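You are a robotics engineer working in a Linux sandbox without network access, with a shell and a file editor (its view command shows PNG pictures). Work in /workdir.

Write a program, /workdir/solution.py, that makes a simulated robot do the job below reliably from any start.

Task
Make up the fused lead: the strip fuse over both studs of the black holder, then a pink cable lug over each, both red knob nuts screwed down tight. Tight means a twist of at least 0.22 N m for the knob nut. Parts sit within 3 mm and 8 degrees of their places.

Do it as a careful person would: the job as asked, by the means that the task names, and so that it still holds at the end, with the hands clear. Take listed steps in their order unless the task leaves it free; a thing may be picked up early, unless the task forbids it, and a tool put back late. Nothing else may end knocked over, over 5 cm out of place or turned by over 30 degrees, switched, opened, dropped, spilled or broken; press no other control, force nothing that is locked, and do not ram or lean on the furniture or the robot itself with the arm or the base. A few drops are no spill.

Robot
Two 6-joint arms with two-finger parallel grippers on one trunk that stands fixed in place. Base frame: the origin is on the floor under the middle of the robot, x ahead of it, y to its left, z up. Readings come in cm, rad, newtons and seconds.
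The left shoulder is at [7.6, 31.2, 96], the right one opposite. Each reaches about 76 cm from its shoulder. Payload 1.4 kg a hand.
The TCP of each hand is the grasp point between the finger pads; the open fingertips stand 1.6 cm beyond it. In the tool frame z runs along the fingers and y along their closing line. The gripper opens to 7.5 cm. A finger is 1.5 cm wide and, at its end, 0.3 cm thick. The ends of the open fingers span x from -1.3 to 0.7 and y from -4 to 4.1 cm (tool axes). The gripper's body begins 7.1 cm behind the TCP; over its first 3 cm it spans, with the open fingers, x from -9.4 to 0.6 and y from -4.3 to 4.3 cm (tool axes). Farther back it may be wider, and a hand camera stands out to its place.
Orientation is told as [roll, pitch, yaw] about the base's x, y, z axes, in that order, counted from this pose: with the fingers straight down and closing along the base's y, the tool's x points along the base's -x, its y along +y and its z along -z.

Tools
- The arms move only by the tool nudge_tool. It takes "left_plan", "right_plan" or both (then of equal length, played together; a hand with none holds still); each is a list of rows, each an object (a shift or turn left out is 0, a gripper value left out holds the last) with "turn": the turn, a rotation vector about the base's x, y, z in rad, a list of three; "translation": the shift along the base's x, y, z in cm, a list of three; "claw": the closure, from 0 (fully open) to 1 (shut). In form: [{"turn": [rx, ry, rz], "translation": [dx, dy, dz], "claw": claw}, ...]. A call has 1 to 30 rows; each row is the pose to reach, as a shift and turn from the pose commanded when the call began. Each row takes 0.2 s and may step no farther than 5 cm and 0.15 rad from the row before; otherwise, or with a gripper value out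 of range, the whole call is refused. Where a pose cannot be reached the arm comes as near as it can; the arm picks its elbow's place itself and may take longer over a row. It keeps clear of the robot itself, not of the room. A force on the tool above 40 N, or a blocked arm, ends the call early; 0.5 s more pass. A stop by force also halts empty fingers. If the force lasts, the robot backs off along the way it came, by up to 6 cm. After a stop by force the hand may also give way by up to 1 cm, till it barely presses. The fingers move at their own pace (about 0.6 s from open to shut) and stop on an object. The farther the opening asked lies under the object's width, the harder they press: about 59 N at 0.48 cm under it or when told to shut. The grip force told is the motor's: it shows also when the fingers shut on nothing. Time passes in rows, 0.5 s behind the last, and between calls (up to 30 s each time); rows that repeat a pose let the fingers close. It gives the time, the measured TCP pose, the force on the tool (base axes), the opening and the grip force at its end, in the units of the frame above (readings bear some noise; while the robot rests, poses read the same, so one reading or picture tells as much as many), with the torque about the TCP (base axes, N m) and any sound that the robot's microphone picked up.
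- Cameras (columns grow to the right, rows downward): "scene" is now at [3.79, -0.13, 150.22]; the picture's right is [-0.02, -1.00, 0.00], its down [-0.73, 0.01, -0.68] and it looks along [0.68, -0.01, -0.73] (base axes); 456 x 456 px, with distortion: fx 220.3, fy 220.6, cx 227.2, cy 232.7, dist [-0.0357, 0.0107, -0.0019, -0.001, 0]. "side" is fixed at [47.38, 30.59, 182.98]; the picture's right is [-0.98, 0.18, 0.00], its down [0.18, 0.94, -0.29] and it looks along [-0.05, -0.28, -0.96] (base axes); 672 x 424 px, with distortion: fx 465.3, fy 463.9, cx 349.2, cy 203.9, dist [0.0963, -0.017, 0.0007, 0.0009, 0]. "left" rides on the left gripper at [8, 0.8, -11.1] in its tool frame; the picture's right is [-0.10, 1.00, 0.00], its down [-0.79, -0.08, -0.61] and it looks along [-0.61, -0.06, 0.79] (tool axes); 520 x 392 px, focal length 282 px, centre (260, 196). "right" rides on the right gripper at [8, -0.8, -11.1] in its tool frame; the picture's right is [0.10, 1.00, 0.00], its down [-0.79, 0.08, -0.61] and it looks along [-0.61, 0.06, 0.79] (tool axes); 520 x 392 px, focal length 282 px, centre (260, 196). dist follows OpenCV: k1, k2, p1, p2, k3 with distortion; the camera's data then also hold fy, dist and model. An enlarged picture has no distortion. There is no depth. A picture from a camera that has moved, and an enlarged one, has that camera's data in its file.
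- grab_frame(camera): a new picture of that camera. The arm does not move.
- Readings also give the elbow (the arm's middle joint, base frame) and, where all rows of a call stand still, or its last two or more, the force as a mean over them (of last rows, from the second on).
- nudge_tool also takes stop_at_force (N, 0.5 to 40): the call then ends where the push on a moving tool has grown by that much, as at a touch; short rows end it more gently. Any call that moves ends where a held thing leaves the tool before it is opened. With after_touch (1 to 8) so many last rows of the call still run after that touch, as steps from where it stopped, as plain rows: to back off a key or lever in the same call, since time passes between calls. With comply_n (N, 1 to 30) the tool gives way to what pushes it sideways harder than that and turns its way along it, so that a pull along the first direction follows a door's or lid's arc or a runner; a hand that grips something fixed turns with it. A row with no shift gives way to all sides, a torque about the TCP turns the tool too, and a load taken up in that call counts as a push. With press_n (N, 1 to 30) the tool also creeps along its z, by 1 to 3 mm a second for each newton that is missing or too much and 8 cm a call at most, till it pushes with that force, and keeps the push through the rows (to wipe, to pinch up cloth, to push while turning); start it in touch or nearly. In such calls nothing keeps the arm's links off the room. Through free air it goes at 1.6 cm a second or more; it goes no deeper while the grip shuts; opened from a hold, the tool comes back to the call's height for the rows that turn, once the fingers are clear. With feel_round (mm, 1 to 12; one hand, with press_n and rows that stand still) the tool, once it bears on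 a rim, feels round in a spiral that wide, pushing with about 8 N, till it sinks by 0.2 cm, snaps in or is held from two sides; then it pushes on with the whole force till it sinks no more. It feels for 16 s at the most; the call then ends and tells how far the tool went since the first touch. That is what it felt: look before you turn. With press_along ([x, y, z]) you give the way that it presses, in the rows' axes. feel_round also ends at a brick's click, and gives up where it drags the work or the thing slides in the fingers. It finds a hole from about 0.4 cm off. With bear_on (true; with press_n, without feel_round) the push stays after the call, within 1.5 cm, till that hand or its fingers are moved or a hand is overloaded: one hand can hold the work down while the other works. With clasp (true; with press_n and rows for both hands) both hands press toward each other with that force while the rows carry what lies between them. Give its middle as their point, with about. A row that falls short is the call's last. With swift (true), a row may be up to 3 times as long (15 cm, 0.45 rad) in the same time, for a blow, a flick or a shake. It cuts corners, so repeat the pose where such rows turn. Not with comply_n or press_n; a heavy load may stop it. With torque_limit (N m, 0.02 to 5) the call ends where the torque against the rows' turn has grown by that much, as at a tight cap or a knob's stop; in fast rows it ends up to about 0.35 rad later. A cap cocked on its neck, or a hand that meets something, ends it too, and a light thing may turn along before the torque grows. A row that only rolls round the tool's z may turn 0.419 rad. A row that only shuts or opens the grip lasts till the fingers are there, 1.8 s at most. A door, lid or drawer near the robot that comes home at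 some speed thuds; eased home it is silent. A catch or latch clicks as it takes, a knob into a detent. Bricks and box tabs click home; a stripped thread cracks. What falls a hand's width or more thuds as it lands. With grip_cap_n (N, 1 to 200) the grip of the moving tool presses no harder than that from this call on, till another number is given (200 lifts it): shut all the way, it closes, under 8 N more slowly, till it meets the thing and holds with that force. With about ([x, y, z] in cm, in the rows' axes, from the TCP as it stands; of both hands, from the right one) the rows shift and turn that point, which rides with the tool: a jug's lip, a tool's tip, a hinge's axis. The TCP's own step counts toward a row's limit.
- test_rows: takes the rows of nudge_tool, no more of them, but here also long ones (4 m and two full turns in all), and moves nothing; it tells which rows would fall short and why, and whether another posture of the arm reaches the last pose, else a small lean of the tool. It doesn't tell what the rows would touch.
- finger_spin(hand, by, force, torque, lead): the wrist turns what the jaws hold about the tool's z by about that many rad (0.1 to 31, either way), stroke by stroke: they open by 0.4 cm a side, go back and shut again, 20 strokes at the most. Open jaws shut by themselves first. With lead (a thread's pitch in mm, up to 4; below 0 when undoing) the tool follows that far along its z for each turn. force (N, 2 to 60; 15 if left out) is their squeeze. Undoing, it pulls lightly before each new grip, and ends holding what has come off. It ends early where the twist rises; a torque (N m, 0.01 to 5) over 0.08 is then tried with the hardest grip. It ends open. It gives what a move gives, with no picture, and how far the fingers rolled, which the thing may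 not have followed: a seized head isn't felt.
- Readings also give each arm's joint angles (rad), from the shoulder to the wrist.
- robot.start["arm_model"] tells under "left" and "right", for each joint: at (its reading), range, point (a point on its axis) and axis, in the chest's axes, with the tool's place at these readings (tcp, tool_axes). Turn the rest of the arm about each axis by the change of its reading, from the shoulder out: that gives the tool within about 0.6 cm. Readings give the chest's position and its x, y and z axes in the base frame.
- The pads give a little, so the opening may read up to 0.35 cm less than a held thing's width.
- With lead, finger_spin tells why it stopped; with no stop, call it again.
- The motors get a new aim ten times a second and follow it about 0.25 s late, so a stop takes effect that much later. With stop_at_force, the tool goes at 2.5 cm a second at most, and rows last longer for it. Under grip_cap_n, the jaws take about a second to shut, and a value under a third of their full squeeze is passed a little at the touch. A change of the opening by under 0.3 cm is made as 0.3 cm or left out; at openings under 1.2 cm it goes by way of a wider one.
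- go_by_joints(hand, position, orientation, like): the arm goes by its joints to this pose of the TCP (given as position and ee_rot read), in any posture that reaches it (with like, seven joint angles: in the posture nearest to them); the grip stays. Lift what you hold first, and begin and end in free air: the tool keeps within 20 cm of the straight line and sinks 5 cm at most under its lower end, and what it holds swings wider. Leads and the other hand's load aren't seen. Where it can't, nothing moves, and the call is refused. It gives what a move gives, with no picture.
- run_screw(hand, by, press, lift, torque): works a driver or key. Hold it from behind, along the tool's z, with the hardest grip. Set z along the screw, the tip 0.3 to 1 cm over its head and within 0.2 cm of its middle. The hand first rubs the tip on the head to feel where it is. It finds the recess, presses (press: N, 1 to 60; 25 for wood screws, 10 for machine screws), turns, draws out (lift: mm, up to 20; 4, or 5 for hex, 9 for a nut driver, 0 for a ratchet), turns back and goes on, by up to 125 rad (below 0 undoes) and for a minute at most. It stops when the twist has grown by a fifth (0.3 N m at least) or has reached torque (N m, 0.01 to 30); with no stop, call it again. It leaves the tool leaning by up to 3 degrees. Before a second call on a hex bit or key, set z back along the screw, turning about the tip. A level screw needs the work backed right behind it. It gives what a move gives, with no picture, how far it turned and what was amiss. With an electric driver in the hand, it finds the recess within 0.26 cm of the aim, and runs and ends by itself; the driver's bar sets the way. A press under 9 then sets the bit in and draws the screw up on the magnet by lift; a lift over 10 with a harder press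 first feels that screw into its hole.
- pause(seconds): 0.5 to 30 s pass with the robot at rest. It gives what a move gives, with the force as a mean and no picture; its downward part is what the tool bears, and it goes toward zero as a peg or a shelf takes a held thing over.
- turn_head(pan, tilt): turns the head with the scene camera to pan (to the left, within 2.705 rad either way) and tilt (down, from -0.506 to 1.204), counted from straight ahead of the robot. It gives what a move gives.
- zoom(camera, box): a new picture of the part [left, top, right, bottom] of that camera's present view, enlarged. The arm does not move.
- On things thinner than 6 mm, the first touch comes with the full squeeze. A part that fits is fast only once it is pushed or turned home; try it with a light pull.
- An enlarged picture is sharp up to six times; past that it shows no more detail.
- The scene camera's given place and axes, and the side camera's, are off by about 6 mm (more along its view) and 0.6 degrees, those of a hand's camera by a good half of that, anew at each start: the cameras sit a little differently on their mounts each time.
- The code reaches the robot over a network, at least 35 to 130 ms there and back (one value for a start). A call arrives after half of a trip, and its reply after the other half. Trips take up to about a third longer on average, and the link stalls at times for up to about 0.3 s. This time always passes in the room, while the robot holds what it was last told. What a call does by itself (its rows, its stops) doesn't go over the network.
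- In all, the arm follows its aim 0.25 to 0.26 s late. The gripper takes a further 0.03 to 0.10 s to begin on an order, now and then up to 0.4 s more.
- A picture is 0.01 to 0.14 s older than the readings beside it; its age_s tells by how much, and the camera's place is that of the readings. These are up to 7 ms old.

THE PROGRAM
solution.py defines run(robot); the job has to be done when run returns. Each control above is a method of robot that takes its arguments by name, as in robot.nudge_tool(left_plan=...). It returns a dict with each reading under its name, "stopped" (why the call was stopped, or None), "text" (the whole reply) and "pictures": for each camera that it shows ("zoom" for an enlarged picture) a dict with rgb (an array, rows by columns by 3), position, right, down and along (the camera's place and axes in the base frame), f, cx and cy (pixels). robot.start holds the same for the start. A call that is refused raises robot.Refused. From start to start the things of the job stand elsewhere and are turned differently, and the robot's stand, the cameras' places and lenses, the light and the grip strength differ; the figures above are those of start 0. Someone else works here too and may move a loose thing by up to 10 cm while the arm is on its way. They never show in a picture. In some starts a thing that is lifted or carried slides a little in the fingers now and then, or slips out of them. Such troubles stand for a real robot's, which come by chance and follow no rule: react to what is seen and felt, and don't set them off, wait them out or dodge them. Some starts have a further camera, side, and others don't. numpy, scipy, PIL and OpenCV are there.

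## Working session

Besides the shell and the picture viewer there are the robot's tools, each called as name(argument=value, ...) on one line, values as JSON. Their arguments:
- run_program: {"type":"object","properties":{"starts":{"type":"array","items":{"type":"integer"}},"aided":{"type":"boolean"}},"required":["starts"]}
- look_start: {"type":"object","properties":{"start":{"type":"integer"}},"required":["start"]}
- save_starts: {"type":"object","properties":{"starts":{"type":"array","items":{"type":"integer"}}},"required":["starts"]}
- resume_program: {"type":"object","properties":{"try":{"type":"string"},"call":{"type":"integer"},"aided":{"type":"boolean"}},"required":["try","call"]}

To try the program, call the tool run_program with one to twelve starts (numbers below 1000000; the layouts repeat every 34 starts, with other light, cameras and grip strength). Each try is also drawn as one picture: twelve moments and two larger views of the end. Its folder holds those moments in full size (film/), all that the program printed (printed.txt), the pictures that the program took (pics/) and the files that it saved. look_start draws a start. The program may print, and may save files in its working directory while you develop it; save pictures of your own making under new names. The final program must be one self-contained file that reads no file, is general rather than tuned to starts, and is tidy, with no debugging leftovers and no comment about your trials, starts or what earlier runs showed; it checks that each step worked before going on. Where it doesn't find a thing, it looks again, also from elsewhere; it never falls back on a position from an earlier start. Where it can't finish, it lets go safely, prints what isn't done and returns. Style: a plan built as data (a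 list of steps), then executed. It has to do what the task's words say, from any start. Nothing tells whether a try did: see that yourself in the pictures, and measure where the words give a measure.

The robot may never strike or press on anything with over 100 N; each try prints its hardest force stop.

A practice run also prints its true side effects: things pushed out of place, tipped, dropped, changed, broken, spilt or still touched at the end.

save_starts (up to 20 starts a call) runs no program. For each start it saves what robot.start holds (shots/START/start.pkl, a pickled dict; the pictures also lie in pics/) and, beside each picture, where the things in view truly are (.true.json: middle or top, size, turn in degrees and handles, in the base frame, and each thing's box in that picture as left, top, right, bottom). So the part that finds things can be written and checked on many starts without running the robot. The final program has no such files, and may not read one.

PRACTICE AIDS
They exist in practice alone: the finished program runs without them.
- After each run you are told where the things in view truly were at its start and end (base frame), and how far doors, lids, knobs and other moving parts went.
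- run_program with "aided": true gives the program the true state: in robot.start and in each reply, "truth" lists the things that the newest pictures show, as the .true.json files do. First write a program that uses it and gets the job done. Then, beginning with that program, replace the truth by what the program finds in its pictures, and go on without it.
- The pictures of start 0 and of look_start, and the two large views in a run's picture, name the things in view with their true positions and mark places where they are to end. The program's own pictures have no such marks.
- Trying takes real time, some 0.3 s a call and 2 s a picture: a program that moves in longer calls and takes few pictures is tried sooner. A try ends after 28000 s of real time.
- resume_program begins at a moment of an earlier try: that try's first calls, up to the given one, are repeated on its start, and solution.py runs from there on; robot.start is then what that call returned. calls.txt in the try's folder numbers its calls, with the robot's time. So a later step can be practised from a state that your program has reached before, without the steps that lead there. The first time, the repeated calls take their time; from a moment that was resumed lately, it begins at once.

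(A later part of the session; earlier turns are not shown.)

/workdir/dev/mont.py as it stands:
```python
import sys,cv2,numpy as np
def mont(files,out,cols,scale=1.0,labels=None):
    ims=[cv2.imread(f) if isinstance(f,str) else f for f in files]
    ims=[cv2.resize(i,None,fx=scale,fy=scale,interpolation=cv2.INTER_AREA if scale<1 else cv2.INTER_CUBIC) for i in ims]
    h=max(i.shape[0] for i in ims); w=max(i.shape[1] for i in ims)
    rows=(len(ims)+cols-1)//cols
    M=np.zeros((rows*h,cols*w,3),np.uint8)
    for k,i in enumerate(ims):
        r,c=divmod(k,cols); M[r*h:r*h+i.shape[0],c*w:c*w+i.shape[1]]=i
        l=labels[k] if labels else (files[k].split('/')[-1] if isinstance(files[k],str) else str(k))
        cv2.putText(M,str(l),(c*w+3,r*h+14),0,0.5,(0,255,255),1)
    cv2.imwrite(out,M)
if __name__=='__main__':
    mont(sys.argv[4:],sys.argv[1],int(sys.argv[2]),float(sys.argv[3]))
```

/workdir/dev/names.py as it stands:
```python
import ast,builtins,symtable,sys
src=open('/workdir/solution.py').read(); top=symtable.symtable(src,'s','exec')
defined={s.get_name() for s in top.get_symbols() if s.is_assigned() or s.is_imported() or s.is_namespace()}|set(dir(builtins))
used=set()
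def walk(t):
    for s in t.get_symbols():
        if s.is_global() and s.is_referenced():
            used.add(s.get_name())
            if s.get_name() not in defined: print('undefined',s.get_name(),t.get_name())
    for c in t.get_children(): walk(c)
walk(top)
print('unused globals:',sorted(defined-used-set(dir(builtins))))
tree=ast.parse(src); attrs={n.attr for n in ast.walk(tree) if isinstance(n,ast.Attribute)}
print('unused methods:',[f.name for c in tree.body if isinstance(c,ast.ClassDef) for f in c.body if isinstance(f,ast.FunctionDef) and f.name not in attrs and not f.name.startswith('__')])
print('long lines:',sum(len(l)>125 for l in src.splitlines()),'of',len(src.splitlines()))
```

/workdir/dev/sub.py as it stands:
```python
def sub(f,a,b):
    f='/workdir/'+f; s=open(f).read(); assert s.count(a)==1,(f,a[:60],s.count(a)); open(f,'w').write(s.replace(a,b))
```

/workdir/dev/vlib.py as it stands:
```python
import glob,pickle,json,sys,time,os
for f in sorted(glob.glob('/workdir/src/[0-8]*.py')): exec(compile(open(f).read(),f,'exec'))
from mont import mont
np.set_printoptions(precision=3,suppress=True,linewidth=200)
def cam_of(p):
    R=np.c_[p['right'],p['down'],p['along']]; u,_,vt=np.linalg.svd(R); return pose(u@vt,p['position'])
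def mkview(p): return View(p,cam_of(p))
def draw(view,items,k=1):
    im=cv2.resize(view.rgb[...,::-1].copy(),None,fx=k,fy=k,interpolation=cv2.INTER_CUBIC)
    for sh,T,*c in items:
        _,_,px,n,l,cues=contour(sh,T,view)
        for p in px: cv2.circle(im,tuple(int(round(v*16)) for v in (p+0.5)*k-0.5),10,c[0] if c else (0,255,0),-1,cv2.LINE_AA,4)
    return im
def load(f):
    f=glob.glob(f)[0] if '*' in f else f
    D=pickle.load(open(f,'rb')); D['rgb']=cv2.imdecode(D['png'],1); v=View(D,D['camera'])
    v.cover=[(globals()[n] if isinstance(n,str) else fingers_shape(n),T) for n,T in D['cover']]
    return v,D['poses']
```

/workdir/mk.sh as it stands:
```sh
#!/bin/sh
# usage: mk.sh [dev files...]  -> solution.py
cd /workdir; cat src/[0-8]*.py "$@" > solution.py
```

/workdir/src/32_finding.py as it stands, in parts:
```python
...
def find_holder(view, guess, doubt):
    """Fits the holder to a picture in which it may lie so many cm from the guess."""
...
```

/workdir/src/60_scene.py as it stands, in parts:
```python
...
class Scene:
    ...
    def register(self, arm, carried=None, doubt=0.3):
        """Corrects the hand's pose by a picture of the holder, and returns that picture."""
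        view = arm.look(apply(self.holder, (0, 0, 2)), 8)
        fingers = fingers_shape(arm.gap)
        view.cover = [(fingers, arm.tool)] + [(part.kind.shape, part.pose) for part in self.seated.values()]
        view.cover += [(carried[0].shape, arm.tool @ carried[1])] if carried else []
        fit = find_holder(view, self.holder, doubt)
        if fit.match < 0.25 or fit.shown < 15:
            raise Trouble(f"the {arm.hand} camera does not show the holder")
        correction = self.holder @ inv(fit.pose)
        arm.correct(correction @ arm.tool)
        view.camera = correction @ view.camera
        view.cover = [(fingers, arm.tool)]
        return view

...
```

```bash
cd /workdir && cat src/80_job.py; cat dev/y8.py; cat dev/log.py
```

```text
# ---------------------------------------------------------------- the job

# How a part may be turned when it is put on, with costs. A lug goes on askew: along the holder it would
# rock on the holder's end, and its cable could lift the ring off the stud.
SEAT_YAWS = {FUSES: {0: 0.0}, NUTS: {0: 0.0, 20: 0.0, 40: 0.0},
             LUGS: {-80: 0.3, -65: 0.1, -50: 0.0, -30: 2.0, 0: 3.5, 30: 2.3, 50: 0.3, 65: 0.4, 80: 0.6}}
SWING_AIM, SWING_LIMIT = 3.5 * DEG, 6 * DEG    # how far a lug may point off the holder's line, before and after clamping


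class Job:
    """The steps. Each works toward a goal, which counts as reached only once it has been seen or felt."""

    def __init__(self, robot):
        self.scene = Scene(robot)
        self.marks = set()
        self.threads = {side: Thread() for side in NUTS.sides}
        self.overshoot, self.rounds, self.regrips = {}, Counter(), Counter()

    @property
    def reached(self):
        return self.marks | set(self.scene.seated)

    def prepare(self):
        self.clear_hands()
        self.scene.locate_holder()
        for arm in self.scene.arms:
            self.scene.calibrate(arm)
            arm.park()
        self.marks.add("ready")

    def in_the_way(self, part, kind, side):
        """Whether a loose part lies where the fuse or a lug has to go, or on the fuse."""
        scene, points = self.scene, part.points
        if kind is LUGS:
            return within(points, scene.holder, (-2.4, 2.4, *sorted([side, 7.3 * side]))).any()
        fuses = [other for other in scene.loose if other.kind is FUSES]
        return kind is FUSES and part.kind is not FUSES and (
            within(points, scene.holder, (-2.4, 2.4, -7.3, 7.3)).any()
            or any(within(points, fuse.pose, (-1.5, 1.5, -4.4, 4.4)).any() for fuse in fuses))

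    def cable_cost(self, seat, others):
        """A cost for what the cable of a lug on this seat would come to lie on."""
        end = apply(seat, STRAIGHT_CABLE[-1])
        return (sum(5.0 for part in others if within(part.points, seat, (1, 23, -2.5, 2.5)).any())
                + max(0.0, PLATE_EDGE + 5 - end[0]) + 0.4 * max(0.0, apply(inv(self.scene.holder), end)[0] - 16))

    def move_for(self, part, sides, may_fit):
        scene, kind = self.scene, part.kind
        others = [other for other in scene.loose if other is not part]
        seats = [(scene.seat(kind, side, yaw * DEG), cost) for side in sides for yaw, cost in SEAT_YAWS[kind].items()]
        seats = [(seat, cost + (self.cable_cost(seat, others) if kind is LUGS else 0.0)) for seat, cost in seats]
        return plan_move(part, seats, scene.arms, scene.obstacles(others), scene.obstacles(), scene.holder,
                         may_fit, 2.0 + self.regrips[kind])

    def next_move(self, kind, side):
        """Clears the way first; of the parts that could be fitted, one that is in the way goes first."""
        scene = self.scene
        hindering = [part for part in scene.loose if self.in_the_way(part, kind, side)]
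        moves = [self.move_for(part, [side], True) for part in scene.loose if part.kind is kind]
        move = min(filter(None, moves), key=lambda m: m.cost - 3 * any(m.part is p for p in hindering), default=None)
        for part in hindering:
            if not move or part is not move.part:
                aside = self.move_for(part, scene.free_sides(part.kind), False)
                if aside:
                    return aside, False
        if not move:
            raise Trouble(f"no {kind.name} is to be seen within reach")
        return move, True

    def go_to_part(self, kind, side):
        """Brings a hand over the part that has to be moved next; returns the move as it looks from there."""
        move, may_fit = self.next_move(kind, side)
        for _ in range(4):
            arm, part = move.arm, move.part
            with arm.attempt(move.tool):
                approach(self.scene, move)
            move = self.move_for(part, [side] if may_fit else self.scene.free_sides(part.kind), may_fit)
            if not move:
                raise Trouble(f"the {part.kind.name} lies out of reach")
            if move.arm.is_over(move.tool):
                return move
            if move.arm is not arm:
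                arm.park()
        raise Trouble("the part looks different each time")

    def fit(self, kind, side):
        """Makes one move toward getting a part onto its seat."""
        scene = self.scene
        scene.survey()
        if kind is LUGS and (NUTS, side) in scene.seated:
            return self.unscrew(side)
        for part in scene.loose:
            if part.kind is kind is not NUTS and scene.at_stud(part, side):
                with suppress(Trouble):
                    scene.inspect(part, side)
                scene.park()
        if (kind, side) in scene.seated:
            return
        if not any(part.kind is kind for part in scene.loose):
            scene.search(kind)
        move = self.go_to_part(kind, side)
        with move.arm.attempt(move.tool):
            carry_out(scene, move, side)
        if move.fits and kind is NUTS:
            self.threads[side] = Thread(strokes=1)
            self.marks -= {("down", side), ("straight", side), ("tight", side)}
            scene.swing(side)
        elif move.fits:
            with move.arm.attempt(move.goal @ move.grip):
                scene.check_seat(move.arm, kind, side, move.goal)
        else:
            self.regrips[move.part.kind] += 1

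    def unscrew(self, side):
        """Frees a nut that has no lug under it; it is then moved aside like any loose part."""
        with Screwing(self.scene, side, self.threads[side]) as screwing:
            screwing.ease(int(self.threads[side].strokes) + 4)
        del self.scene.seated[NUTS, side]

    def run_down(self, side):
        """Screws a nut all the way down; it drags its lug round on the way, so it is eased again by one stroke."""
        self.scene.survey()
        with Screwing(self.scene, side, self.threads[side]) as screwing:
            screwing.screw_down()
            screwing.ease()
        self.marks.add(("down", side))

    def ease(self, side):
        with Screwing(self.scene, side, self.threads[side]) as screwing:
            screwing.ease()

    def straighten(self, side):
        """Leads the lug back once; the cable gives, so the hand aims beyond by what was missing the last time."""
        swing = self.scene.swing(side)
        if abs(swing) < SWING_AIM:
            return self.marks.add(("straight", side))
        if side in self.overshoot and abs(swing) < 4 * SWING_LIMIT:
            self.overshoot[side] = float(np.clip(self.overshoot[side] - 0.8 * swing, -0.3, 0.3))
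        elif side in self.overshoot:    # the sleeve needs more play to get over the holder's end
            self.ease(side)
        if not swing_lug(self.scene, side, self.overshoot.setdefault(side, 0.0) - swing - math.copysign(0.05, swing)):
            del self.overshoot[side]
            self.ease(side)

    def tighten(self, side):
        """Gives the nut its twist; if that has turned the lug, the lug is to be set straight again."""
        scene = self.scene
        scene.swing(side)
        with Screwing(scene, side, self.threads[side]) as screwing:
            screwing.screw_down()
        if abs(scene.swing(side)) > SWING_LIMIT and ("straight", side) in self.marks and self.rounds[side] < 2:
            self.rounds[side] += 1
            self.marks -= {("down", side), ("straight", side)}
        elif scene.nut_height(side) > 0.25:
            raise Trouble("the nut is not down")
        else:
            self.marks.add(("tight", side))

    def check(self):
        self.scene.survey()
        self.marks.add("checked")

    def clear_hands(self):
        """Lets go close over the bench, lifts the hands off the work and stands them aside."""
        scene = self.scene
        for arm in scene.arms:
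            if arm.holds and scene.ground and arm.tool[2, 3] > CARRY_LEVEL - 5:
                with suppress(Trouble):
                    floor = scene.obstacles().fixed.widened(3).height(arm.tool[:3, 3])
                    arm.slide(shift(min(0.0, floor + 4 - arm.tool[2, 3]) * Z), 1.0)
            if arm.tool[2, 3] < CARRY_LEVEL - 2:
                with suppress(Trouble):
                    arm.set_gap(max(arm.gap, min(arm.gap + 1.3, NUTS.opening)), grip_cap_n=200)
                with suppress(Trouble):
                    arm.withdraw(4)
            with suppress(Trouble):
                arm.park()
            with suppress(Trouble):
                arm.resync()


@dataclass(frozen=True)
class Step:
    name: str
    goal: object
    action: object
    arguments: tuple = ()
    needed: bool = True    # whether the job has to stop if the goal is not reached


PLAN = [
    Step("find the holder and calibrate the hands", "ready", Job.prepare),
    Step("put the fuse over both studs", (FUSES, 0), Job.fit, (FUSES, 0)),
    Step("put a lug over the left stud", (LUGS, 1), Job.fit, (LUGS, 1)),
    Step("put a lug over the right stud", (LUGS, -1), Job.fit, (LUGS, -1)),
    Step("start a nut on the left stud", (NUTS, 1), Job.fit, (NUTS, 1)),
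    Step("start a nut on the right stud", (NUTS, -1), Job.fit, (NUTS, -1)),
    Step("run the left nut down", ("down", 1), Job.run_down, (1,)),
    Step("set the left lug straight", ("straight", 1), Job.straighten, (1,), needed=False),
    Step("run the right nut down", ("down", -1), Job.run_down, (-1,)),
    Step("set the right lug straight", ("straight", -1), Job.straighten, (-1,), needed=False),
    Step("tighten the left nut", ("tight", 1), Job.tighten, (1,)),
    Step("tighten the right nut", ("tight", -1), Job.tighten, (-1,)),
    Step("check the lead with the hands clear", "checked", Job.check),
]
PATIENCE = 16    # attempts at a step; one that fails as an earlier one did counts for more


def run(robot):
    job, attempts, troubles = Job(robot), Counter(), Counter()
    while True:
        undone = [step for step in PLAN if step.goal not in job.reached]
        step = next((step for step in undone if step.needed or attempts[step] < PATIENCE), None)
        if step is None or attempts[step] >= PATIENCE:
            break
        attempts[step] += 1
        try:
            step.action(job, *step.arguments)
        except Trouble as trouble:
            print(f"Trying to {step.name}: {trouble}.")
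            attempts[step] += troubles[step, str(trouble)]
            troubles[step, str(trouble)] += 1
            job.clear_hands()
    if undone:
        job.clear_hands()
    print("Not done: " + "; ".join(step.name for step in undone) + "." if undone else "The fused lead is made up.")
from vlib import *
import re
ms=[]
for d in sorted(glob.glob('/workdir/runs/031_start*')):
    L=open(d+'/log.txt').read().splitlines()
    for l in L:
        m=re.search(r'find_holder -> (d\d+) m([\d.]+) shown(\d+) d\[([^\]]*)\] \[([^\]]*)\]',l)
        if m:
            ms.append(float(m[2]))
            if float(m[2])<0.47 and os.path.exists(f'{d}/{m[1]}_holder.pkl'):
                v,(T,)=load(f'{d}/{m[1]}_holder.pkl'); G=pose(rot(-np.array(m[5].split(),float)*DEG)@T[:3,:3],T[:3,3]-np.array(m[4].split(),float))
                f=find_holder(v,G,1.2); print(d[-8:],l[:5],m[1],m[2],m[3],m[4],m[5],'| redo',round(f.match,2),(f.pose[:3,3]-G[:3,3]).round(2),np.degrees(rotvec(f.pose@inv(G))).round(1))
print(np.percentile(ms,[0,1,5,25,50,75]))
# ---- DEV ONLY: logging round the real program
import pickle, time, functools, traceback
np.set_printoptions(precision=2,suppress=True,linewidth=200)
DBG={'n':0,'calls':0,'depth':0,'t':0.0,'truth':{},'snap':True}
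LOGF=open('log.txt','w')
def log(*a):
    print(f"{DBG['calls']:4d} {DBG['t']:6.0f} "+'  '*DBG['depth']+' '.join(str(x) for x in a),file=LOGF,flush=True)
def p6(T): return f"{T[:3,3]} y{heading(T[:3,0])/DEG:.0f} t{tilt_of(T)/DEG:.0f}"
def ptool(T): return f"{T[:3,3]} lean{angle_between(T[:3,2],-Z)/DEG:.0f} side{math.asin(T[2,1])/DEG:.0f} x{heading(-T[:3,0])/DEG:.0f}{'cam' if T[2,0]<0 else 'body'}"
def snap(name,view,items=()):
    DBG['n']+=1
    if DBG['snap']:
        im=view.rgb[...,::-1].copy()
        for sh,T in items:
            for p in contour(sh,T,view)[2]: cv2.circle(im,tuple(int(round(v*16)) for v in p),8,(0,255,0),-1,cv2.LINE_AA,4)
        cv2.imwrite(f"d{DBG['n']:03d}_{name}.jpg",im,[cv2.IMWRITE_JPEG_QUALITY,85])
        pickle.dump(dict(png=cv2.imencode('.jpg',view.rgb,[cv2.IMWRITE_JPEG_QUALITY,98,cv2.IMWRITE_JPEG_SAMPLING_FACTOR,cv2.IMWRITE_JPEG_SAMPLING_FACTOR_444])[1],f=view.f,cx=view.middle[0]+.5,cy=view.middle[1]+.5,camera=view.camera,poses=[i[1] for i in items],
             cover=[({id(HOLDER):'HOLDER',id(FUSE):'FUSE',id(LUG):'LUG',id(NUT):'NUT',id(ROBOT_PLATE):'ROBOT_PLATE'}.get(id(c[0]),getattr(c[0],'gap',None)),c[1]) for c in view.cover]),open(f"d{DBG['n']:03d}_{name}.pkl",'wb'))
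    return f"d{DBG['n']:03d}"
_fs=fingers_shape
def fingers_shape(gap):
    s=_fs(gap); s.gap=gap; return s
def things(reply):
    t=reply.get('truth')
    if isinstance(t,dict):
        t=[x for v in t.values() for x in (v['things'] if isinstance(v,dict) else v if isinstance(v,list) else [])]
    return t or []
NAMES={'strip fuse':'F','crimped ring lug':'L','knob nut':'N','strip fuse holder':'H'}
def truth(link):
    if 'truth' not in link.robot.start: return
    seen=[]
    for t in things(link.latest_any):
        if t['name'] in NAMES:
            s=f"{NAMES[t['name']]}{t['centre']}y{t['yaw']:.0f}t{t['tilt']}".replace(' ','')
            if s not in seen: seen.append(s)
    log('truth',*seen)
_call=Link.call
def _counted(self,control,**k):
    DBG['calls']+=1
    try: r=_call(self,control,**k)
    except Trouble as t: log('REFUSED',t); raise
    DBG['t']=r.get('time',DBG['t']); DBG['link']=self
    if things(r): self.latest_any=r
    if r.get('stopped') or any('out of reach' in key for key in r): log('STOP',control,r['stopped'],[ (key,r[key]) for key in r if 'out of reach' in key])
    if 'sound' in r['text'].lower() or 'thud' in r['text']: log('SOUND',[l for l in r['text'].splitlines() if 'sound' in l.lower() or 'thud' in l])
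    return r
Link.call=_counted; Link.latest_any={}
def traced(owner,name,before=None,after=None):
    f=owner.get(name) if isinstance(owner,dict) else getattr(owner,name,None)
    if f is None: return
    @functools.wraps(f)
    def g(*a,**k):
        if before: log(name,before(*a,**k)); DBG['depth']+=1
        try: r=f(*a,**k)
        except Trouble as t:
            if not getattr(t,'logged',0): log('TROUBLE in',name,':',t); t.logged=1
            raise
        finally:
            if before: DBG['depth']-=1
        if after:
            s=after(r,*a,**k)
            if s is not None: log(name,'->',s)
        return r
    if isinstance(owner,dict): owner[name]=g
    else: setattr(owner,name,g)
G=globals()
def ppart(p): return 'None' if p is None else f"{p.kind.name} {p6(p.pose)} tr{p.trust:.2f}"
def pmove(m): return 'None' if not m else f"{m.part.kind.name} {m.arm.hand} from {ptool(m.part.pose@m.grip)} {'FIT' if m.fits else 'REST'} {ptool(m.goal@m.grip)} c{m.cost:.1f}"
traced(G,'best_fit',after=lambda r,kind,patch,*a,**k: None if DBG.get('quiet') else snap(kind.name,patch.view,[(kind.shape,r.pose)])+' '+ppart(r)+err(r))
traced(G,'find_holder',after=lambda r,view,guess,doubt: snap('holder',view,[(HOLDER,r.pose)])+f" m{r.match:.2f} shown{r.shown:.0f} d{r.pose[:3,3]-guess[:3,3]} {np.degrees(rotvec(r.pose@inv(guess)))}")
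_identify=identify
def identify(kind,view,pixel,ground,guesses=(),finalists=4):
    DBG['quiet']=finalists<4
    try: return _identify(kind,view,pixel,ground,guesses,finalists)
    finally: DBG['quiet']=False
traced(Scene,'calibrate',lambda s,a:a.hand,lambda r,s,a:f"slant{np.degrees(a.slant)} off{a.offset} mount{a.mount[:3,3]}")
traced(Scene,'locate_holder',after=lambda r,s:p6(s.holder))
def _sv(r,s,*a):
    truth(s.link); return f"loose {[p.kind.name for p in s.loose]} seated {[(k.name,sd) for k,sd in s.seated]}"
traced(Scene,'survey',lambda s,*a:'',_sv)
traced(Scene,'search',lambda s,k,*a:k.name)
def _cs(r,s,a,k,side,*x,**kw):
    truth(s.link); return 'ok' 
traced(Scene,'check_seat',lambda s,a,k,side,*x,**kw:f"{k.name} {side}",_cs)
traced(Scene,'off_seat',after=lambda r,*a:np.r_[r[0][:2],r[1]] if DBG['depth']>1 else None)
traced(Job,'next_move',after=lambda r,*a:pmove(r[0] if isinstance(r,tuple) else r))
traced(G,'approach',lambda s,m:pmove(m),lambda r,s,m:f'skew {m.part.skew}')
traced(Job,'go_to_part',after=lambda r,*a:pmove(r))
traced(Arm,'reach_for',after=lambda r,*a:f'short {r:.2f}')
traced(G,'pick',lambda *a:'',lambda r,*a:f"gap {r.arm.gap} f {r.arm.sensor('gripper_force')}")
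CENTRE={'fuse':(0,0,.55),'lug':(1.744,0,.625),'nut':(0,0,1.2)}
def err(part):
    link=DBG['link']; sc=DBG.get('scene'); c=apply(part.pose,CENTRE[part.kind.name])
    for t in things(link.latest_any)+things(link.robot.start):
        if t['name']=='strip fuse holder': DBG['off']=np.r_[sc.holder[:2,3]-t['centre'][:2],0]
    ts=[t for t in things(link.latest_any) if NAMES.get(t['name'])==part.kind.name[0].upper()]
    if not ts or 'off' not in DBG: return ''
    t=min(ts,key=lambda t:norm(c-DBG['off']-t['centre']))
    return f" ERR{c-DBG['off']-t['centre']} true y{t['yaw']:.0f} t{t['tilt']}"
traced(Load,'measure',after=lambda r,l,*a,**k:f"gap {l.arm.gap} slip {apply(l.grip@l.held,l.kind.core)-l.kind.core} {np.degrees(rotvec(l.grip@l.held))}")
traced(Load,'release',lambda l,*a:''); traced(Load,'lay_down',lambda l,*a:'')
traced(G,'line_up',lambda *a:''); traced(G,'put_on',lambda *a:'')
traced(Arm,'settle',after=lambda r,a,goal,*x,**k:f"{a.hand} miss {a.tool[:3,3]-goal[:3,3]} {gap_between(a.tool,goal)[1]/DEG:.1f}")
traced(Screwing,'choose_grip',after=lambda r,*a:f"{r[0].hand} {ptool(r[1])}")
traced(Screwing,'__enter__',lambda *a:''); traced(Screwing,'ease',lambda s,n=1:n)
def _tk(r,s,angle,sq=None):
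    s.tw=getattr(s,'tw',[])+[f"{r:.2f}"]; s.gg=s.arm.gap
    if angle==0: return f"back {r} gap{s.arm.gap}"
traced(Screwing,'turn_knob',after=_tk)
def _st(r,s,n):
    t=' '.join(s.tw[-n:]) if not r else ' '.join(s.tw[-6:]); return f"{'TIGHT' if r else ''} gap{s.gg} tw {t} n{s.thread.strokes:.2f} drift{s.drift}"
traced(Screwing,'stroke',after=_st)
traced(Scene,'swing',after=lambda r,s,side:(truth(s.link),f"{side} {r/DEG:.1f} nut height {s.nut_height(side):.2f}")[1])
traced(Scene,'inspect',lambda s,k,side:k.kind.name)
traced(G,'swing_lug',lambda s,side,a:f"{a/DEG:.0f}")
traced(Arm,'follow',after=lambda r,a,tools,gap=None,**k:f"{a.hand} {ptool(tools[0])} .. {ptool(tools[-1])} miss {a.tool[:3,3]-tools[-1][:3,3]} gap{a.gap}" if a.gap<2 else None)
for n in('prepare','fit','run_down','tighten','straighten','clear_hands','check'): traced(Job,n,lambda j,*a,**k:[getattr(x,'name',x) for x in a])
def _register():
    import sys,types
    m=sys.modules['devmod']=types.ModuleType('devmod')
    for k,v in list(globals().items()):
        if isinstance(v,type) and ('run_path' in v.__module__ or v.__module__ in('devmod',__name__)):
            v.__module__='devmod'; setattr(m,k,v)
SHARED={'FUSES':FUSES,'LUGS':LUGS,'NUTS':NUTS}
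class _P(pickle.Pickler):
    def persistent_id(self,o): return next((k for k,v in SHARED.items() if v is o),None)
class _U(pickle.Unpickler):
    def persistent_load(self,k): return SHARED[k]
def ckpt(job):
    _register(); link=job.scene.link; SHARED['robot']=link.robot
    _P(open(f"ckpt_{DBG['calls']}.pkl",'wb')).dump(job); log('CKPT')
def unckpt(path,robot):
    _register(); SHARED['robot']=robot; return _U(open(path,'rb')).load()
RESUME=None
def _step(f):
    def g(job,*a,**k):
        DBG['scene']=job.scene; ckpt(job); return f(job,*a,**k)
    return g
for n in('fit','run_down','tighten','straighten'): setattr(Job,n,_step(getattr(Job,n)))
import dataclasses
PLAN=[dataclasses.replace(s,action=getattr(Job,s.action.__name__)) for s in PLAN]
import os
if os.getcwd().split('start')[-1].isdigit() and 1000<=int(os.getcwd().split('start')[-1])<3000: PLAN=PLAN[:6]
_run=run
def run(robot):
    t0=time.time()
    if RESUME:
        job=unckpt(f"/workdir/runs/{RESUME[0]}/ckpt_{RESUME[1]}.pkl",robot); DBG['calls']=RESUME[1]; G['Job']=lambda robot:job
    try: _run(robot)
    finally:
        if 'truth' in robot.start and 'link' in DBG: truth(DBG['link'])
        print(f"[calls {DBG['calls']} time {DBG['t']:.0f} real {time.time()-t0:.0f}]")
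```

```bash
cd /workdir/dev && python3 y8.py
```

```text
start137   97  d032 0.36 60  0.5   0.2  -0.75 3.84 1.08 0.01 | redo 0.64 [ 0.43  0.02 -0.02] [-0.3 -0.5 -0.3]
start137  157  d054 0.35 101 -1.9   0.28  0.35 -7.39  3.89  1.59 | redo 0.36 [-1.9   0.28  0.35] [-7.4  3.8  1.6]
start137  529  d164 0.43 47  0.5   0.24 -1.41  4.98 -1.25  0.86 | redo 0.43 [ 0.5   0.23 -1.42] [ 5.  -1.2  0.9]
start139  179  d061 0.44 86 -0.07 -0.24  0.96 -0.16  1.5   0.42 | redo 0.44 [-0.07 -0.24  0.96] [-0.2  1.5  0.4]
start139  193  d065 0.46 69 0.3  0.02 0.11 -0.04 -0.14  0.05 | redo 0.46 [0.3  0.02 0.11] [-0.  -0.1  0.1]
start139  384  d133 0.46 60 -0.06 -0.   -0.26  0.2  -0.41  0.09 | redo 0.47 [-0.06 -0.01 -0.25] [ 0.2 -0.4  0.1]
start139  389  d137 0.45 56  0.01 -0.02  0.03 -0.22  0.47 -0.08 | redo 0.45 [ 0.01 -0.02  0.02] [-0.2  0.4 -0.1]
start139  511  d151 0.41 56  0.08  0.17 -0.44 -0.35  0.05 -0.45 | redo 0.41 [ 0.07  0.17 -0.43] [-0.4  0.1 -0.5]
start139  526  d152 0.43 77  0.07 -0.15  0.5   0.41 -0.65  0.29 | redo 0.43 [ 0.06 -0.15  0.5 ] [ 0.5 -0.5  0.4]
start139  545  d156 0.41 60  0.13  0.26 -0.59 -0.31  0.28 -0.15 | redo 0.41 [ 0.13  0.26 -0.59] [-0.3  0.3 -0.1]
start155   66  d020 0.45 80 -0.06 -0.07  0.18  0.01  0.34 -0.07 | redo 0.45 [-0.06 -0.07  0.18] [ 0.   0.3 -0.1]
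start155  135  d046 0.46 82 -0.93  0.45  0.2  -0.54  0.42  0.69 | redo 0.46 [-0.93  0.46  0.21] [-0.7  0.1  0.7]
start157  845  d284 0.46 74  0.03 -0.02 -0.01 -0.35  0.42 -0.2  | redo 0.46 [ 0.03 -0.02 -0.01] [-0.4  0.4 -0.2]
start157  850  d286 0.44 72 -0.03  0.    0.01 0.07 0.11 0.16 | redo 0.44 [-0.03  0.    0.01] [0.  0.2 0.1]
start157  852  d288 0.46 76  0.01  0.02 -0.01 -0.24  0.18 -0.06 | redo 0.44 [ 0.01  0.02 -0.01] [-0.2  0.2 -0. ]
start157 1042  d322 0.41 48 -0.77 -0.79 -0.43 0.4  2.28 0.03 | redo 0.4 [-0.77 -0.79 -0.43] [0.4 2.3 0. ]
start164   92  d028 0.46 82 -0.05 -0.1   0.14  0.35  0.43 -0.07 | redo 0.46 [-0.05 -0.09  0.14] [ 0.3  0.5 -0.1]
start164  352  d133 0.46 70 -0.01  0.02  0.04 0.09 0.34 0.12 | redo 0.45 [-0.    0.02  0.06] [-0.4 -0.4  0.3]
start164  472  d156 0.45 65  0.11 -0.   -0.21 -0.28  1.62  0.44 | redo 0.44 [ 0.1  -0.   -0.22] [-0.2  1.7  0.4]
[0.35  0.429 0.477 0.538 0.59  0.63 ]
```

```bash
cd /workdir && cat src/30_vision.py; cat dev/ev.sh; cat dev/sub.py
```

```text
# ---------------------------------------------------------------- fitting shapes to pictures

def band(value, low, high, soft):
    return np.clip(np.minimum(value - low, high - value) / soft + 0.5, 0, 1)


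def tints(rgb):
    """For each cue, how surely each pixel has that colour."""
    hue, vivid, bright = cv2.split(cv2.cvtColor(rgb, cv2.COLOR_RGB2HSV))
    hue, bright = wrap(hue, 360), bright / float(np.clip(np.percentile(bright, 80), 0.05, 0.66))
    lit, light = band(bright, 0.18, 99, 0.1), band(vivid, -1, 0.3, 0.06) * band(bright, 1.22, 99, 0.3)
    red = np.maximum(band(hue, -20, 11, 4) * band(vivid, 0.42, 2, 0.1), band(hue, -15, 5, 4) * band(vivid, 0.21, 2, 0.08))
    return {RED: red * lit,
            PINK: band(hue, -85, -22, 6) * band(vivid, 0.27, 2, 0.08) * lit,
            WARM: np.maximum(band(hue, 13, 60, 4) * band(vivid, 0.27, 2, 0.08) * lit, 0.7 * light),
            DARK: band(bright, -1, 0.55, 0.5) * band(vivid, -1, 0.5, 0.1),
            LIGHT: light * band(vivid, -1, 0.2, 0.06)}


class View:
    """A picture without distortion, and the pose of its camera."""

    def __init__(self, picture, camera):
        self.camera = camera
        self.f, self.middle = picture["f"], np.array([picture["cx"], picture["cy"]]) - 0.5
        self.rgb = np.asarray(picture["rgb"], np.uint8)
        self.size = np.array(self.rgb.shape[1::-1])
        smooth = cv2.GaussianBlur(self.rgb.astype(np.float32) / 255, (0, 0), 0.8)
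        self.lab, self.tints = cv2.cvtColor(smooth, cv2.COLOR_RGB2Lab), tints(smooth)
        self.cover = []    # (shape, pose) of what may hide other things

    @property
    def eye(self):
        return self.camera[:3, 3]

    def project(self, points):
        local = (np.asarray(points, float) - self.eye) @ self.camera[:3, :3]
        return self.middle + self.f * local[..., :2] / np.maximum(local[..., 2:], 0.1)

    def ray(self, pixels):
        flat = (np.asarray(pixels, float) - self.middle) / self.f
        return unit(np.concatenate([flat, np.ones_like(flat[..., :1])], -1) @ self.camera[:3, :3].T)

    def on_level(self, pixels, z):
        ray = self.ray(pixels)
        return self.eye + ray * ((z - self.eye[2]) / np.minimum(ray[..., 2:], -0.02))

    def scale(self, point):
        """Pixels for each cm at a point."""
        return self.f / max(1.0, (point - self.eye) @ self.camera[:3, 2])

    def inside(self, pixels, border=3):
        return np.all((pixels > border) & (pixels < self.size - border), -1)

    def paint(self, shape, T, canvas, place=lambda pixels: pixels):
        """Fills the outline of each block with 1 + its cue, the nearest last."""
        solids = [(apply(T, block.points), block.cue) for block in shape.blocks]
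        for points, cue in sorted(solids, key=lambda solid: -norm(solid[0].mean(0) - self.eye)):
            outline = np.clip(place(self.project(points)) * 16, -1e6, 1e6).astype(np.int32)
            cv2.fillConvexPoly(canvas, cv2.convexHull(outline), 1 + cue, shift=4)
        return canvas


def sample(image, pixels):
    return cv2.remap(image, pixels.astype(np.float32), None, cv2.INTER_LINEAR, borderMode=cv2.BORDER_REPLICATE)


# The change of L, a and b on going from the background into a surface.
CUES = np.array([(0, 0, 0), (0, 0.9, 0.4), (0, 0.9, -0.4), (0, 0.2, 1.0), (-0.7, 0, 0), (0.7, 0, 0)])


def contour(shape, T, view):
    """The samples that show: indices, points, pixels, outward normals, lengths in pixels, cues."""
    s = shape.samples
    sight = apply(inv(T), view.eye) - s[:, :3]
    first, second = np.sum(sight * s[:, 6:9], 1) > 0, np.sum(sight * s[:, 9:12], 1) > 0
    rim = first != second
    index = np.flatnonzero(rim | (first & second & (s[:, 12] > 0)))
    points = apply(T, s[index, :3])
    shown = view.inside(view.project(points))
    for other, where in [(shape, T)] + view.cover:
        shown[shown] = ~other.hides(where, points[shown], view.eye)
    index, points = index[shown], points[shown]
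    s, pixels = s[index], view.project(points)
    along = view.project(points + s[:, 3:6] @ T[:3, :3].T) - pixels
    normals = unit(along) @ np.array([[0, 1], [-1, 0]])
    out = view.project(points + 0.01 * (s[:, 6:9] + s[:, 9:12]) @ T[:3, :3].T) - pixels
    normals *= np.where(np.sum(out * normals, 1) < 0, -1, 1)[:, None]
    cues = np.where(rim[index], s[:, 13], ANY).astype(int)
    return index, points, pixels, normals, np.linalg.norm(along, axis=1), cues


def find_edges(view, pixels, normals, cues, spread):
    """For each sample the offset of the likeliest edge along its normal, and the trust in it."""
    step = max(0.5, spread / 4)
    offsets = np.arange(-12, 13) * step
    lab = sample(view.lab, pixels[:, None] + offsets[None, :, None] * normals[:, None])
    change = (lab[:, :-2] - lab[:, 2:]) / min(1.0, step) ** 0.7
    any_change = np.linalg.norm(change * (0.6, 1, 1), axis=2)
    cued = np.sum(change * CUES[cues][:, None], 2).clip(0)
    trust_any = np.array([0.7, 0.15, 0.15, 0.6, 0.4, 0.6])[cues][:, None]
    strength = np.maximum(any_change * trust_any, cued)
    mid, before, after = strength[:, 1:-1], strength[:, :-2], strength[:, 2:]
    peak = (mid > before) & (mid >= after)
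    where = offsets[2:-2] + step * np.where(peak, 0.5 * (after - before) / (2 * mid - before - after + 1e-6), 0)
    score = peak * mid ** 2 / (mid ** 2 + 16) * (mid / (mid + 15) + 0.5) / 1.2 * np.exp(-0.5 * (where / spread) ** 2)
    best = score.argmax(1)[:, None]
    return np.take_along_axis(where, best, 1)[:, 0], np.take_along_axis(score, best, 1)[:, 0]


@dataclass
class Fit:
    pose: np.ndarray
    match: float    # the share of the visible outline that lies on edges of the picture
    shown: float    # the length of the visible outline, cm


def fit_shape(shape, start, views, reach=0.4, play=(1, 1, 1, 0.3, 0.3, 0.3), prior=None):
    """Moves a shape till its edges lie on those of the pictures.

    reach is how far off the start may be; play says how far the shape is likely to be
    shifted along and turned about the base's axes from the prior pose.
    """
    T, prior = start.copy(), start if prior is None else prior
    stiffness = 1 / np.square(play)
    spreads = [reach]
    while spreads[-1] * max(v.scale(T[:3, 3]) for v in views) > 1.5:
        spreads.append(spreads[-1] * 0.78)
    for spread in spreads + spreads[-1:] * 3:
        away = np.r_[T[:3, 3] - prior[:3, 3], rotvec(T[:3, :3] @ prior[:3, :3].T)]
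        H, g, matched, shown = np.diag(stiffness), -stiffness * away, 0.0, 1e-6
        for view in views:
            _, points, pixels, normals, lengths, cues = contour(shape, T, view)
            if len(points) < 4:
                continue
            scale = view.scale(T[:3, 3])
            sigma = max(1.5, spread * scale)
            offsets, trust = find_edges(view, pixels, normals, cues, sigma)
            local = (points - view.eye) @ view.camera[:3, :3]
            push = np.c_[normals, -np.sum(normals * local[:, :2], 1) / local[:, 2]] * view.f / local[:, 2:]
            push = push @ view.camera[:3, :3].T
            J = np.c_[push, np.cross(points - T[:3, 3], push)]
            weight = trust * lengths / (3 * sigma ** 2)
            H, g = H + (J.T * weight) @ J, g + (J.T * weight) @ offsets
            matched, shown = matched + trust @ lengths / scale, shown + lengths.sum() / scale
        step = np.linalg.solve(H, g)
        T = shift(step[:3]) @ turn(step[3:], T[:3, 3]) @ T
    return Fit(T, matched / shown, shown)


#!/bin/sh
# ev.sh run from to [pattern]
P=${4:-'TROUBLE|STOP|REFUSED|SOUND|fit \[|go_to_part|truth|pick ->|swing|run_down|tighten|TIGHT|follow'}
awk -v a=${2:-0} -v b=${3:-99999} '$1>=a && $1<=b' /workdir/runs/$1/log.txt | grep -E "$P" | sed -E 's/^ *([0-9]+) +[0-9]+ +/\1 /; s/  +/ /g; s/\[ /[/g; s/ ?[FH]\[[^]]*\]y-?[0-9]+t[0-9]+//g; s/best_fit -> //; s/go_to_part -> //; s/([0-9]\.[0-9])[0-9]([] ])/\1\2/g' | cut -c1-${W:-190}
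def sub(f,a,b):
    f='/workdir/'+f; s=open(f).read(); assert s.count(a)==1,(f,a[:60],s.count(a)); open(f,'w').write(s.replace(a,b))
```

```bash
cd /workdir && python3 dev/mont.py /tmp/m1.png 3 0.9 runs/031_start137/d032_holder.jpg runs/031_start137/d054_holder.jpg runs/031_start137/d164_holder.jpg; grep -n -B4 -A8 'd054' runs/031_start137/log.txt | cut -c1-170; grep -n -B4 -A8 'd164' runs/031_start137/log.txt | cut -c1-170
```

```text
145- 149    242   measure -> gap 1.15 slip [-0.23  0.08 -0.46] [0.96 1.32 0.06]
146- 149    242   put_on 
147- 150    247     line_up 
148- 156    257       settle -> left miss [ 0.07 -0.02 -0.02] 0.3
149: 157    257       find_holder -> d054 m0.35 shown101 d[-1.9   0.28  0.35] [-7.39  3.89  1.59]
150- 157    257       best_fit -> d055 lug [ 44.1  -11.83  84.3 ] y-156 t9 tr0.87 ERR[-0.2  -0.81 -0.58] true y-155 t3
151- 157    257       measure -> gap 1.15 slip [-0.26  0.07 -0.42] [0.7  1.56 0.1 ]
152- 163    268       settle -> left miss [ 0.09 -0.02  0.05] 0.2
153- 164    268       find_holder -> d056 m0.53 shown77 d[-0.03  0.    0.06] [ 5.8  -2.31 -0.47]
154- 164    268       best_fit -> d057 lug [ 42.92 -10.41  84.1 ] y-154 t7 tr0.83 ERR[-0.01 -0.2  -0.35] true y-154 t7
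155- 164    268       measure -> gap 1.15 slip [-0.28  0.08 -0.4 ] [1.99 2.44 0.62]
156- 170    279       settle -> left miss [ 0.1  -0.14  0.24] 0.3
157- 171    279       find_holder -> d058 m0.51 shown76 d[ 0.06 -0.1   0.1 ] [ 0.04 -0.22 -0.14]
467- 526   1015   best_fit -> d163 lug [42.51 -4.77 81.9 ] y99 t0 tr0.84 ERR[-0.11  0.    0.04] true y98 t0
468- 526   1015   truth F[42.5,-7.9,82.2]y-88t0 L[42.3,-3.2,82.5]y98t0 L[40.8,-11.6,82.4]y-161t19 N[42.5,-11.0,84.1]y-165t0 N[42.5,-4.9,83.4]y-4t0
469- 526   1015   swing -> 1 8.7 nut height -0.22
470- 526   1015   swing_lug -19
471: 529   1024     find_holder -> d164 m0.43 shown47 d[ 0.5   0.24 -1.41] [ 4.98 -1.25  0.86]
472- 531   1027     settle -> left miss [ 0.02 -0.05  0.2 ] 0.3
473- 531   1027     reach_for -> short 0.20
474- 533   1030     follow -> left [41.46  1.77 83.23] lean10 side-2 x-80cam .. [41.99  1.84 83.23] lean10 side-1 x-85cam miss [-0.07  0.25 -0.07] gap1.24
475- 534   1032     follow -> left [41.99  1.84 83.23] lean10 side-1 x-85cam .. [42.52  1.86 83.23] lean10 side-0 x-90cam miss [-0.15  0.33 -0.05] gap1.24
476- 535   1033     follow -> left [42.52  1.86 83.23] lean10 side-0 x-90cam .. [43.04  1.84 83.23] lean10 side1 x-95cam miss [-0.35  0.33 -0.05] gap1.24
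477- 536   1034     follow -> left [43.04  1.84 83.23] lean10 side1 x-95cam .. [43.57  1.77 83.23] lean10 side2 x-100cam miss [-0.45  0.34 -0.1 ] gap1.24
478- 538   1038 CKPT
479- 538   1038 straighten [1]
```

View /tmp/m1.png

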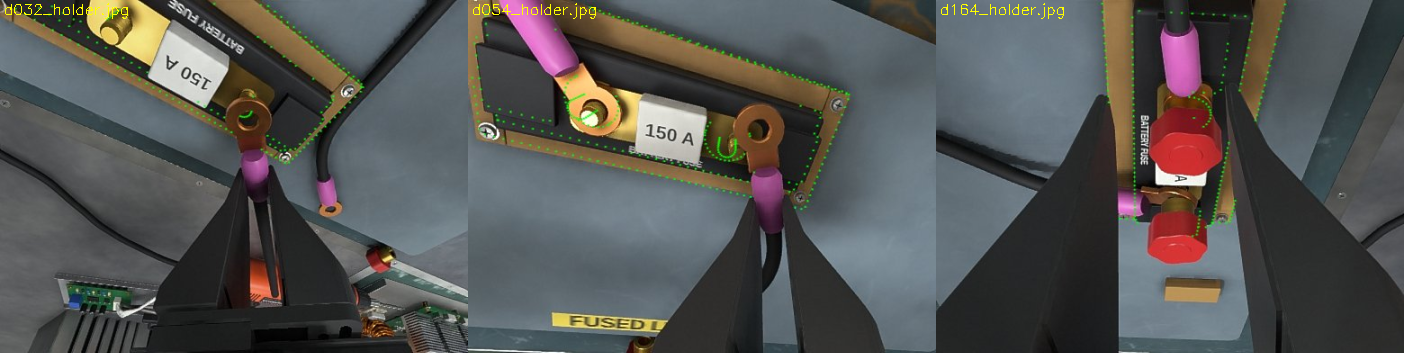

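```bash
cd /workdir && python3 - <<'E'
import sys; sys.path.insert(0,'dev')
from sub import sub
sub('src/60_scene.py',"""        fit = find_holder(view, self.holder, doubt)
        if fit.match < 0.25""","""        fit = find_holder(view, self.holder, doubt)
        if fit.match < 0.48:
            fit = max(fit, find_holder(view, self.holder, 3.0), key=lambda found: found.match + 0.02 * (found is fit))
        if fit.match < 0.25""")
E
sed -i 's/f=find_holder(v,G,1.2)/import time; t0=time.time(); f=find_holder(v,G,3.0); print(round(time.time()-t0,1),end=" ")/' dev/y8.py; ./mk.sh; cd dev; python3 y8.py
```

```text
0.4 start137   97  d032 0.36 60  0.5   0.2  -0.75 3.84 1.08 0.01 | redo 0.64 [ 0.43  0.02 -0.02] [-0.3 -0.5 -0.3]
0.6 start137  157  d054 0.35 101 -1.9   0.28  0.35 -7.39  3.89  1.59 | redo 0.5 [-1.87  0.06  0.52] [-1.5  2.   1. ]
0.6 start137  529  d164 0.43 47  0.5   0.24 -1.41  4.98 -1.25  0.86 | redo 0.44 [ 0.46  1.22 -1.21] [ 2.9 -2.1  0.5]
0.5 start139  179  d061 0.44 86 -0.07 -0.24  0.96 -0.16  1.5   0.42 | redo 0.44 [-0.07 -0.24  0.96] [-0.2  1.5  0.4]
0.5 start139  193  d065 0.46 69 0.3  0.02 0.11 -0.04 -0.14  0.05 | redo 0.46 [0.3  0.02 0.11] [-0.  -0.1  0.1]
0.6 start139  384  d133 0.46 60 -0.06 -0.   -0.26  0.2  -0.41  0.09 | redo 0.47 [-0.06 -0.01 -0.25] [ 0.2 -0.4  0.1]
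0.6 start139  389  d137 0.45 56  0.01 -0.02  0.03 -0.22  0.47 -0.08 | redo 0.45 [ 0.01 -0.02  0.02] [-0.2  0.4 -0.1]
0.6 start139  511  d151 0.41 56  0.08  0.17 -0.44 -0.35  0.05 -0.45 | redo 0.41 [ 0.07  0.17 -0.43] [-0.4  0.1 -0.5]
0.7 start139  526  d152 0.43 77  0.07 -0.15  0.5   0.41 -0.65  0.29 | redo 0.43 [ 0.06 -0.15  0.5 ] [ 0.5 -0.5  0.4]
0.6 start139  545  d156 0.41 60  0.13  0.26 -0.59 -0.31  0.28 -0.15 | redo 0.41 [ 0.13  0.26 -0.59] [-0.3  0.3 -0.1]
0.4 start155   66  d020 0.45 80 -0.06 -0.07  0.18  0.01  0.34 -0.07 | redo 0.45 [-0.06 -0.07  0.18] [ 0.   0.3 -0.1]
0.5 start155  135  d046 0.46 82 -0.93  0.45  0.2  -0.54  0.42  0.69 | redo 0.46 [-0.93  0.46  0.21] [-0.7  0.1  0.7]
0.6 start157  845  d284 0.46 74  0.03 -0.02 -0.01 -0.35  0.42 -0.2  | redo 0.46 [ 0.03 -0.02 -0.01] [-0.4  0.4 -0.2]
0.6 start157  850  d286 0.44 72 -0.03  0.    0.01 0.07 0.11 0.16 | redo 0.44 [-0.03  0.    0.01] [0.  0.2 0.1]
0.6 start157  852  d288 0.46 76  0.01  0.02 -0.01 -0.24  0.18 -0.06 | redo 0.44 [ 0.01  0.02 -0.01] [-0.2  0.2 -0. ]
0.6 start157 1042  d322 0.41 48 -0.77 -0.79 -0.43 0.4  2.28 0.03 | redo 0.4 [-0.77 -0.79 -0.43] [0.4 2.3 0. ]
0.4 start164   92  d028 0.46 82 -0.05 -0.1   0.14  0.35  0.43 -0.07 | redo 0.46 [-0.05 -0.09  0.14] [ 0.3  0.5 -0.1]
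0.6 start164  352  d133 0.46 70 -0.01  0.02  0.04 0.09 0.34 0.12 | redo 0.45 [-0.    0.02  0.06] [-0.4 -0.4  0.3]
0.6 start164  472  d156 0.45 65  0.11 -0.   -0.21 -0.28  1.62  0.44 | redo 0.44 [ 0.1  -0.   -0.22] [-0.2  1.7  0.4]
[0.35  0.429 0.477 0.538 0.59  0.63 ]
```

```bash
cd /workdir && ./mk.sh && python3 dev/names.py; ./mk.sh dev/log.py && rm -rf /workdir/bak; mkdir -p bak && cp -r src bak/src_033
```

```text
unused globals: ['BUSH_CORE', 'run']
unused methods: []
long lines: 0 of 2047
```

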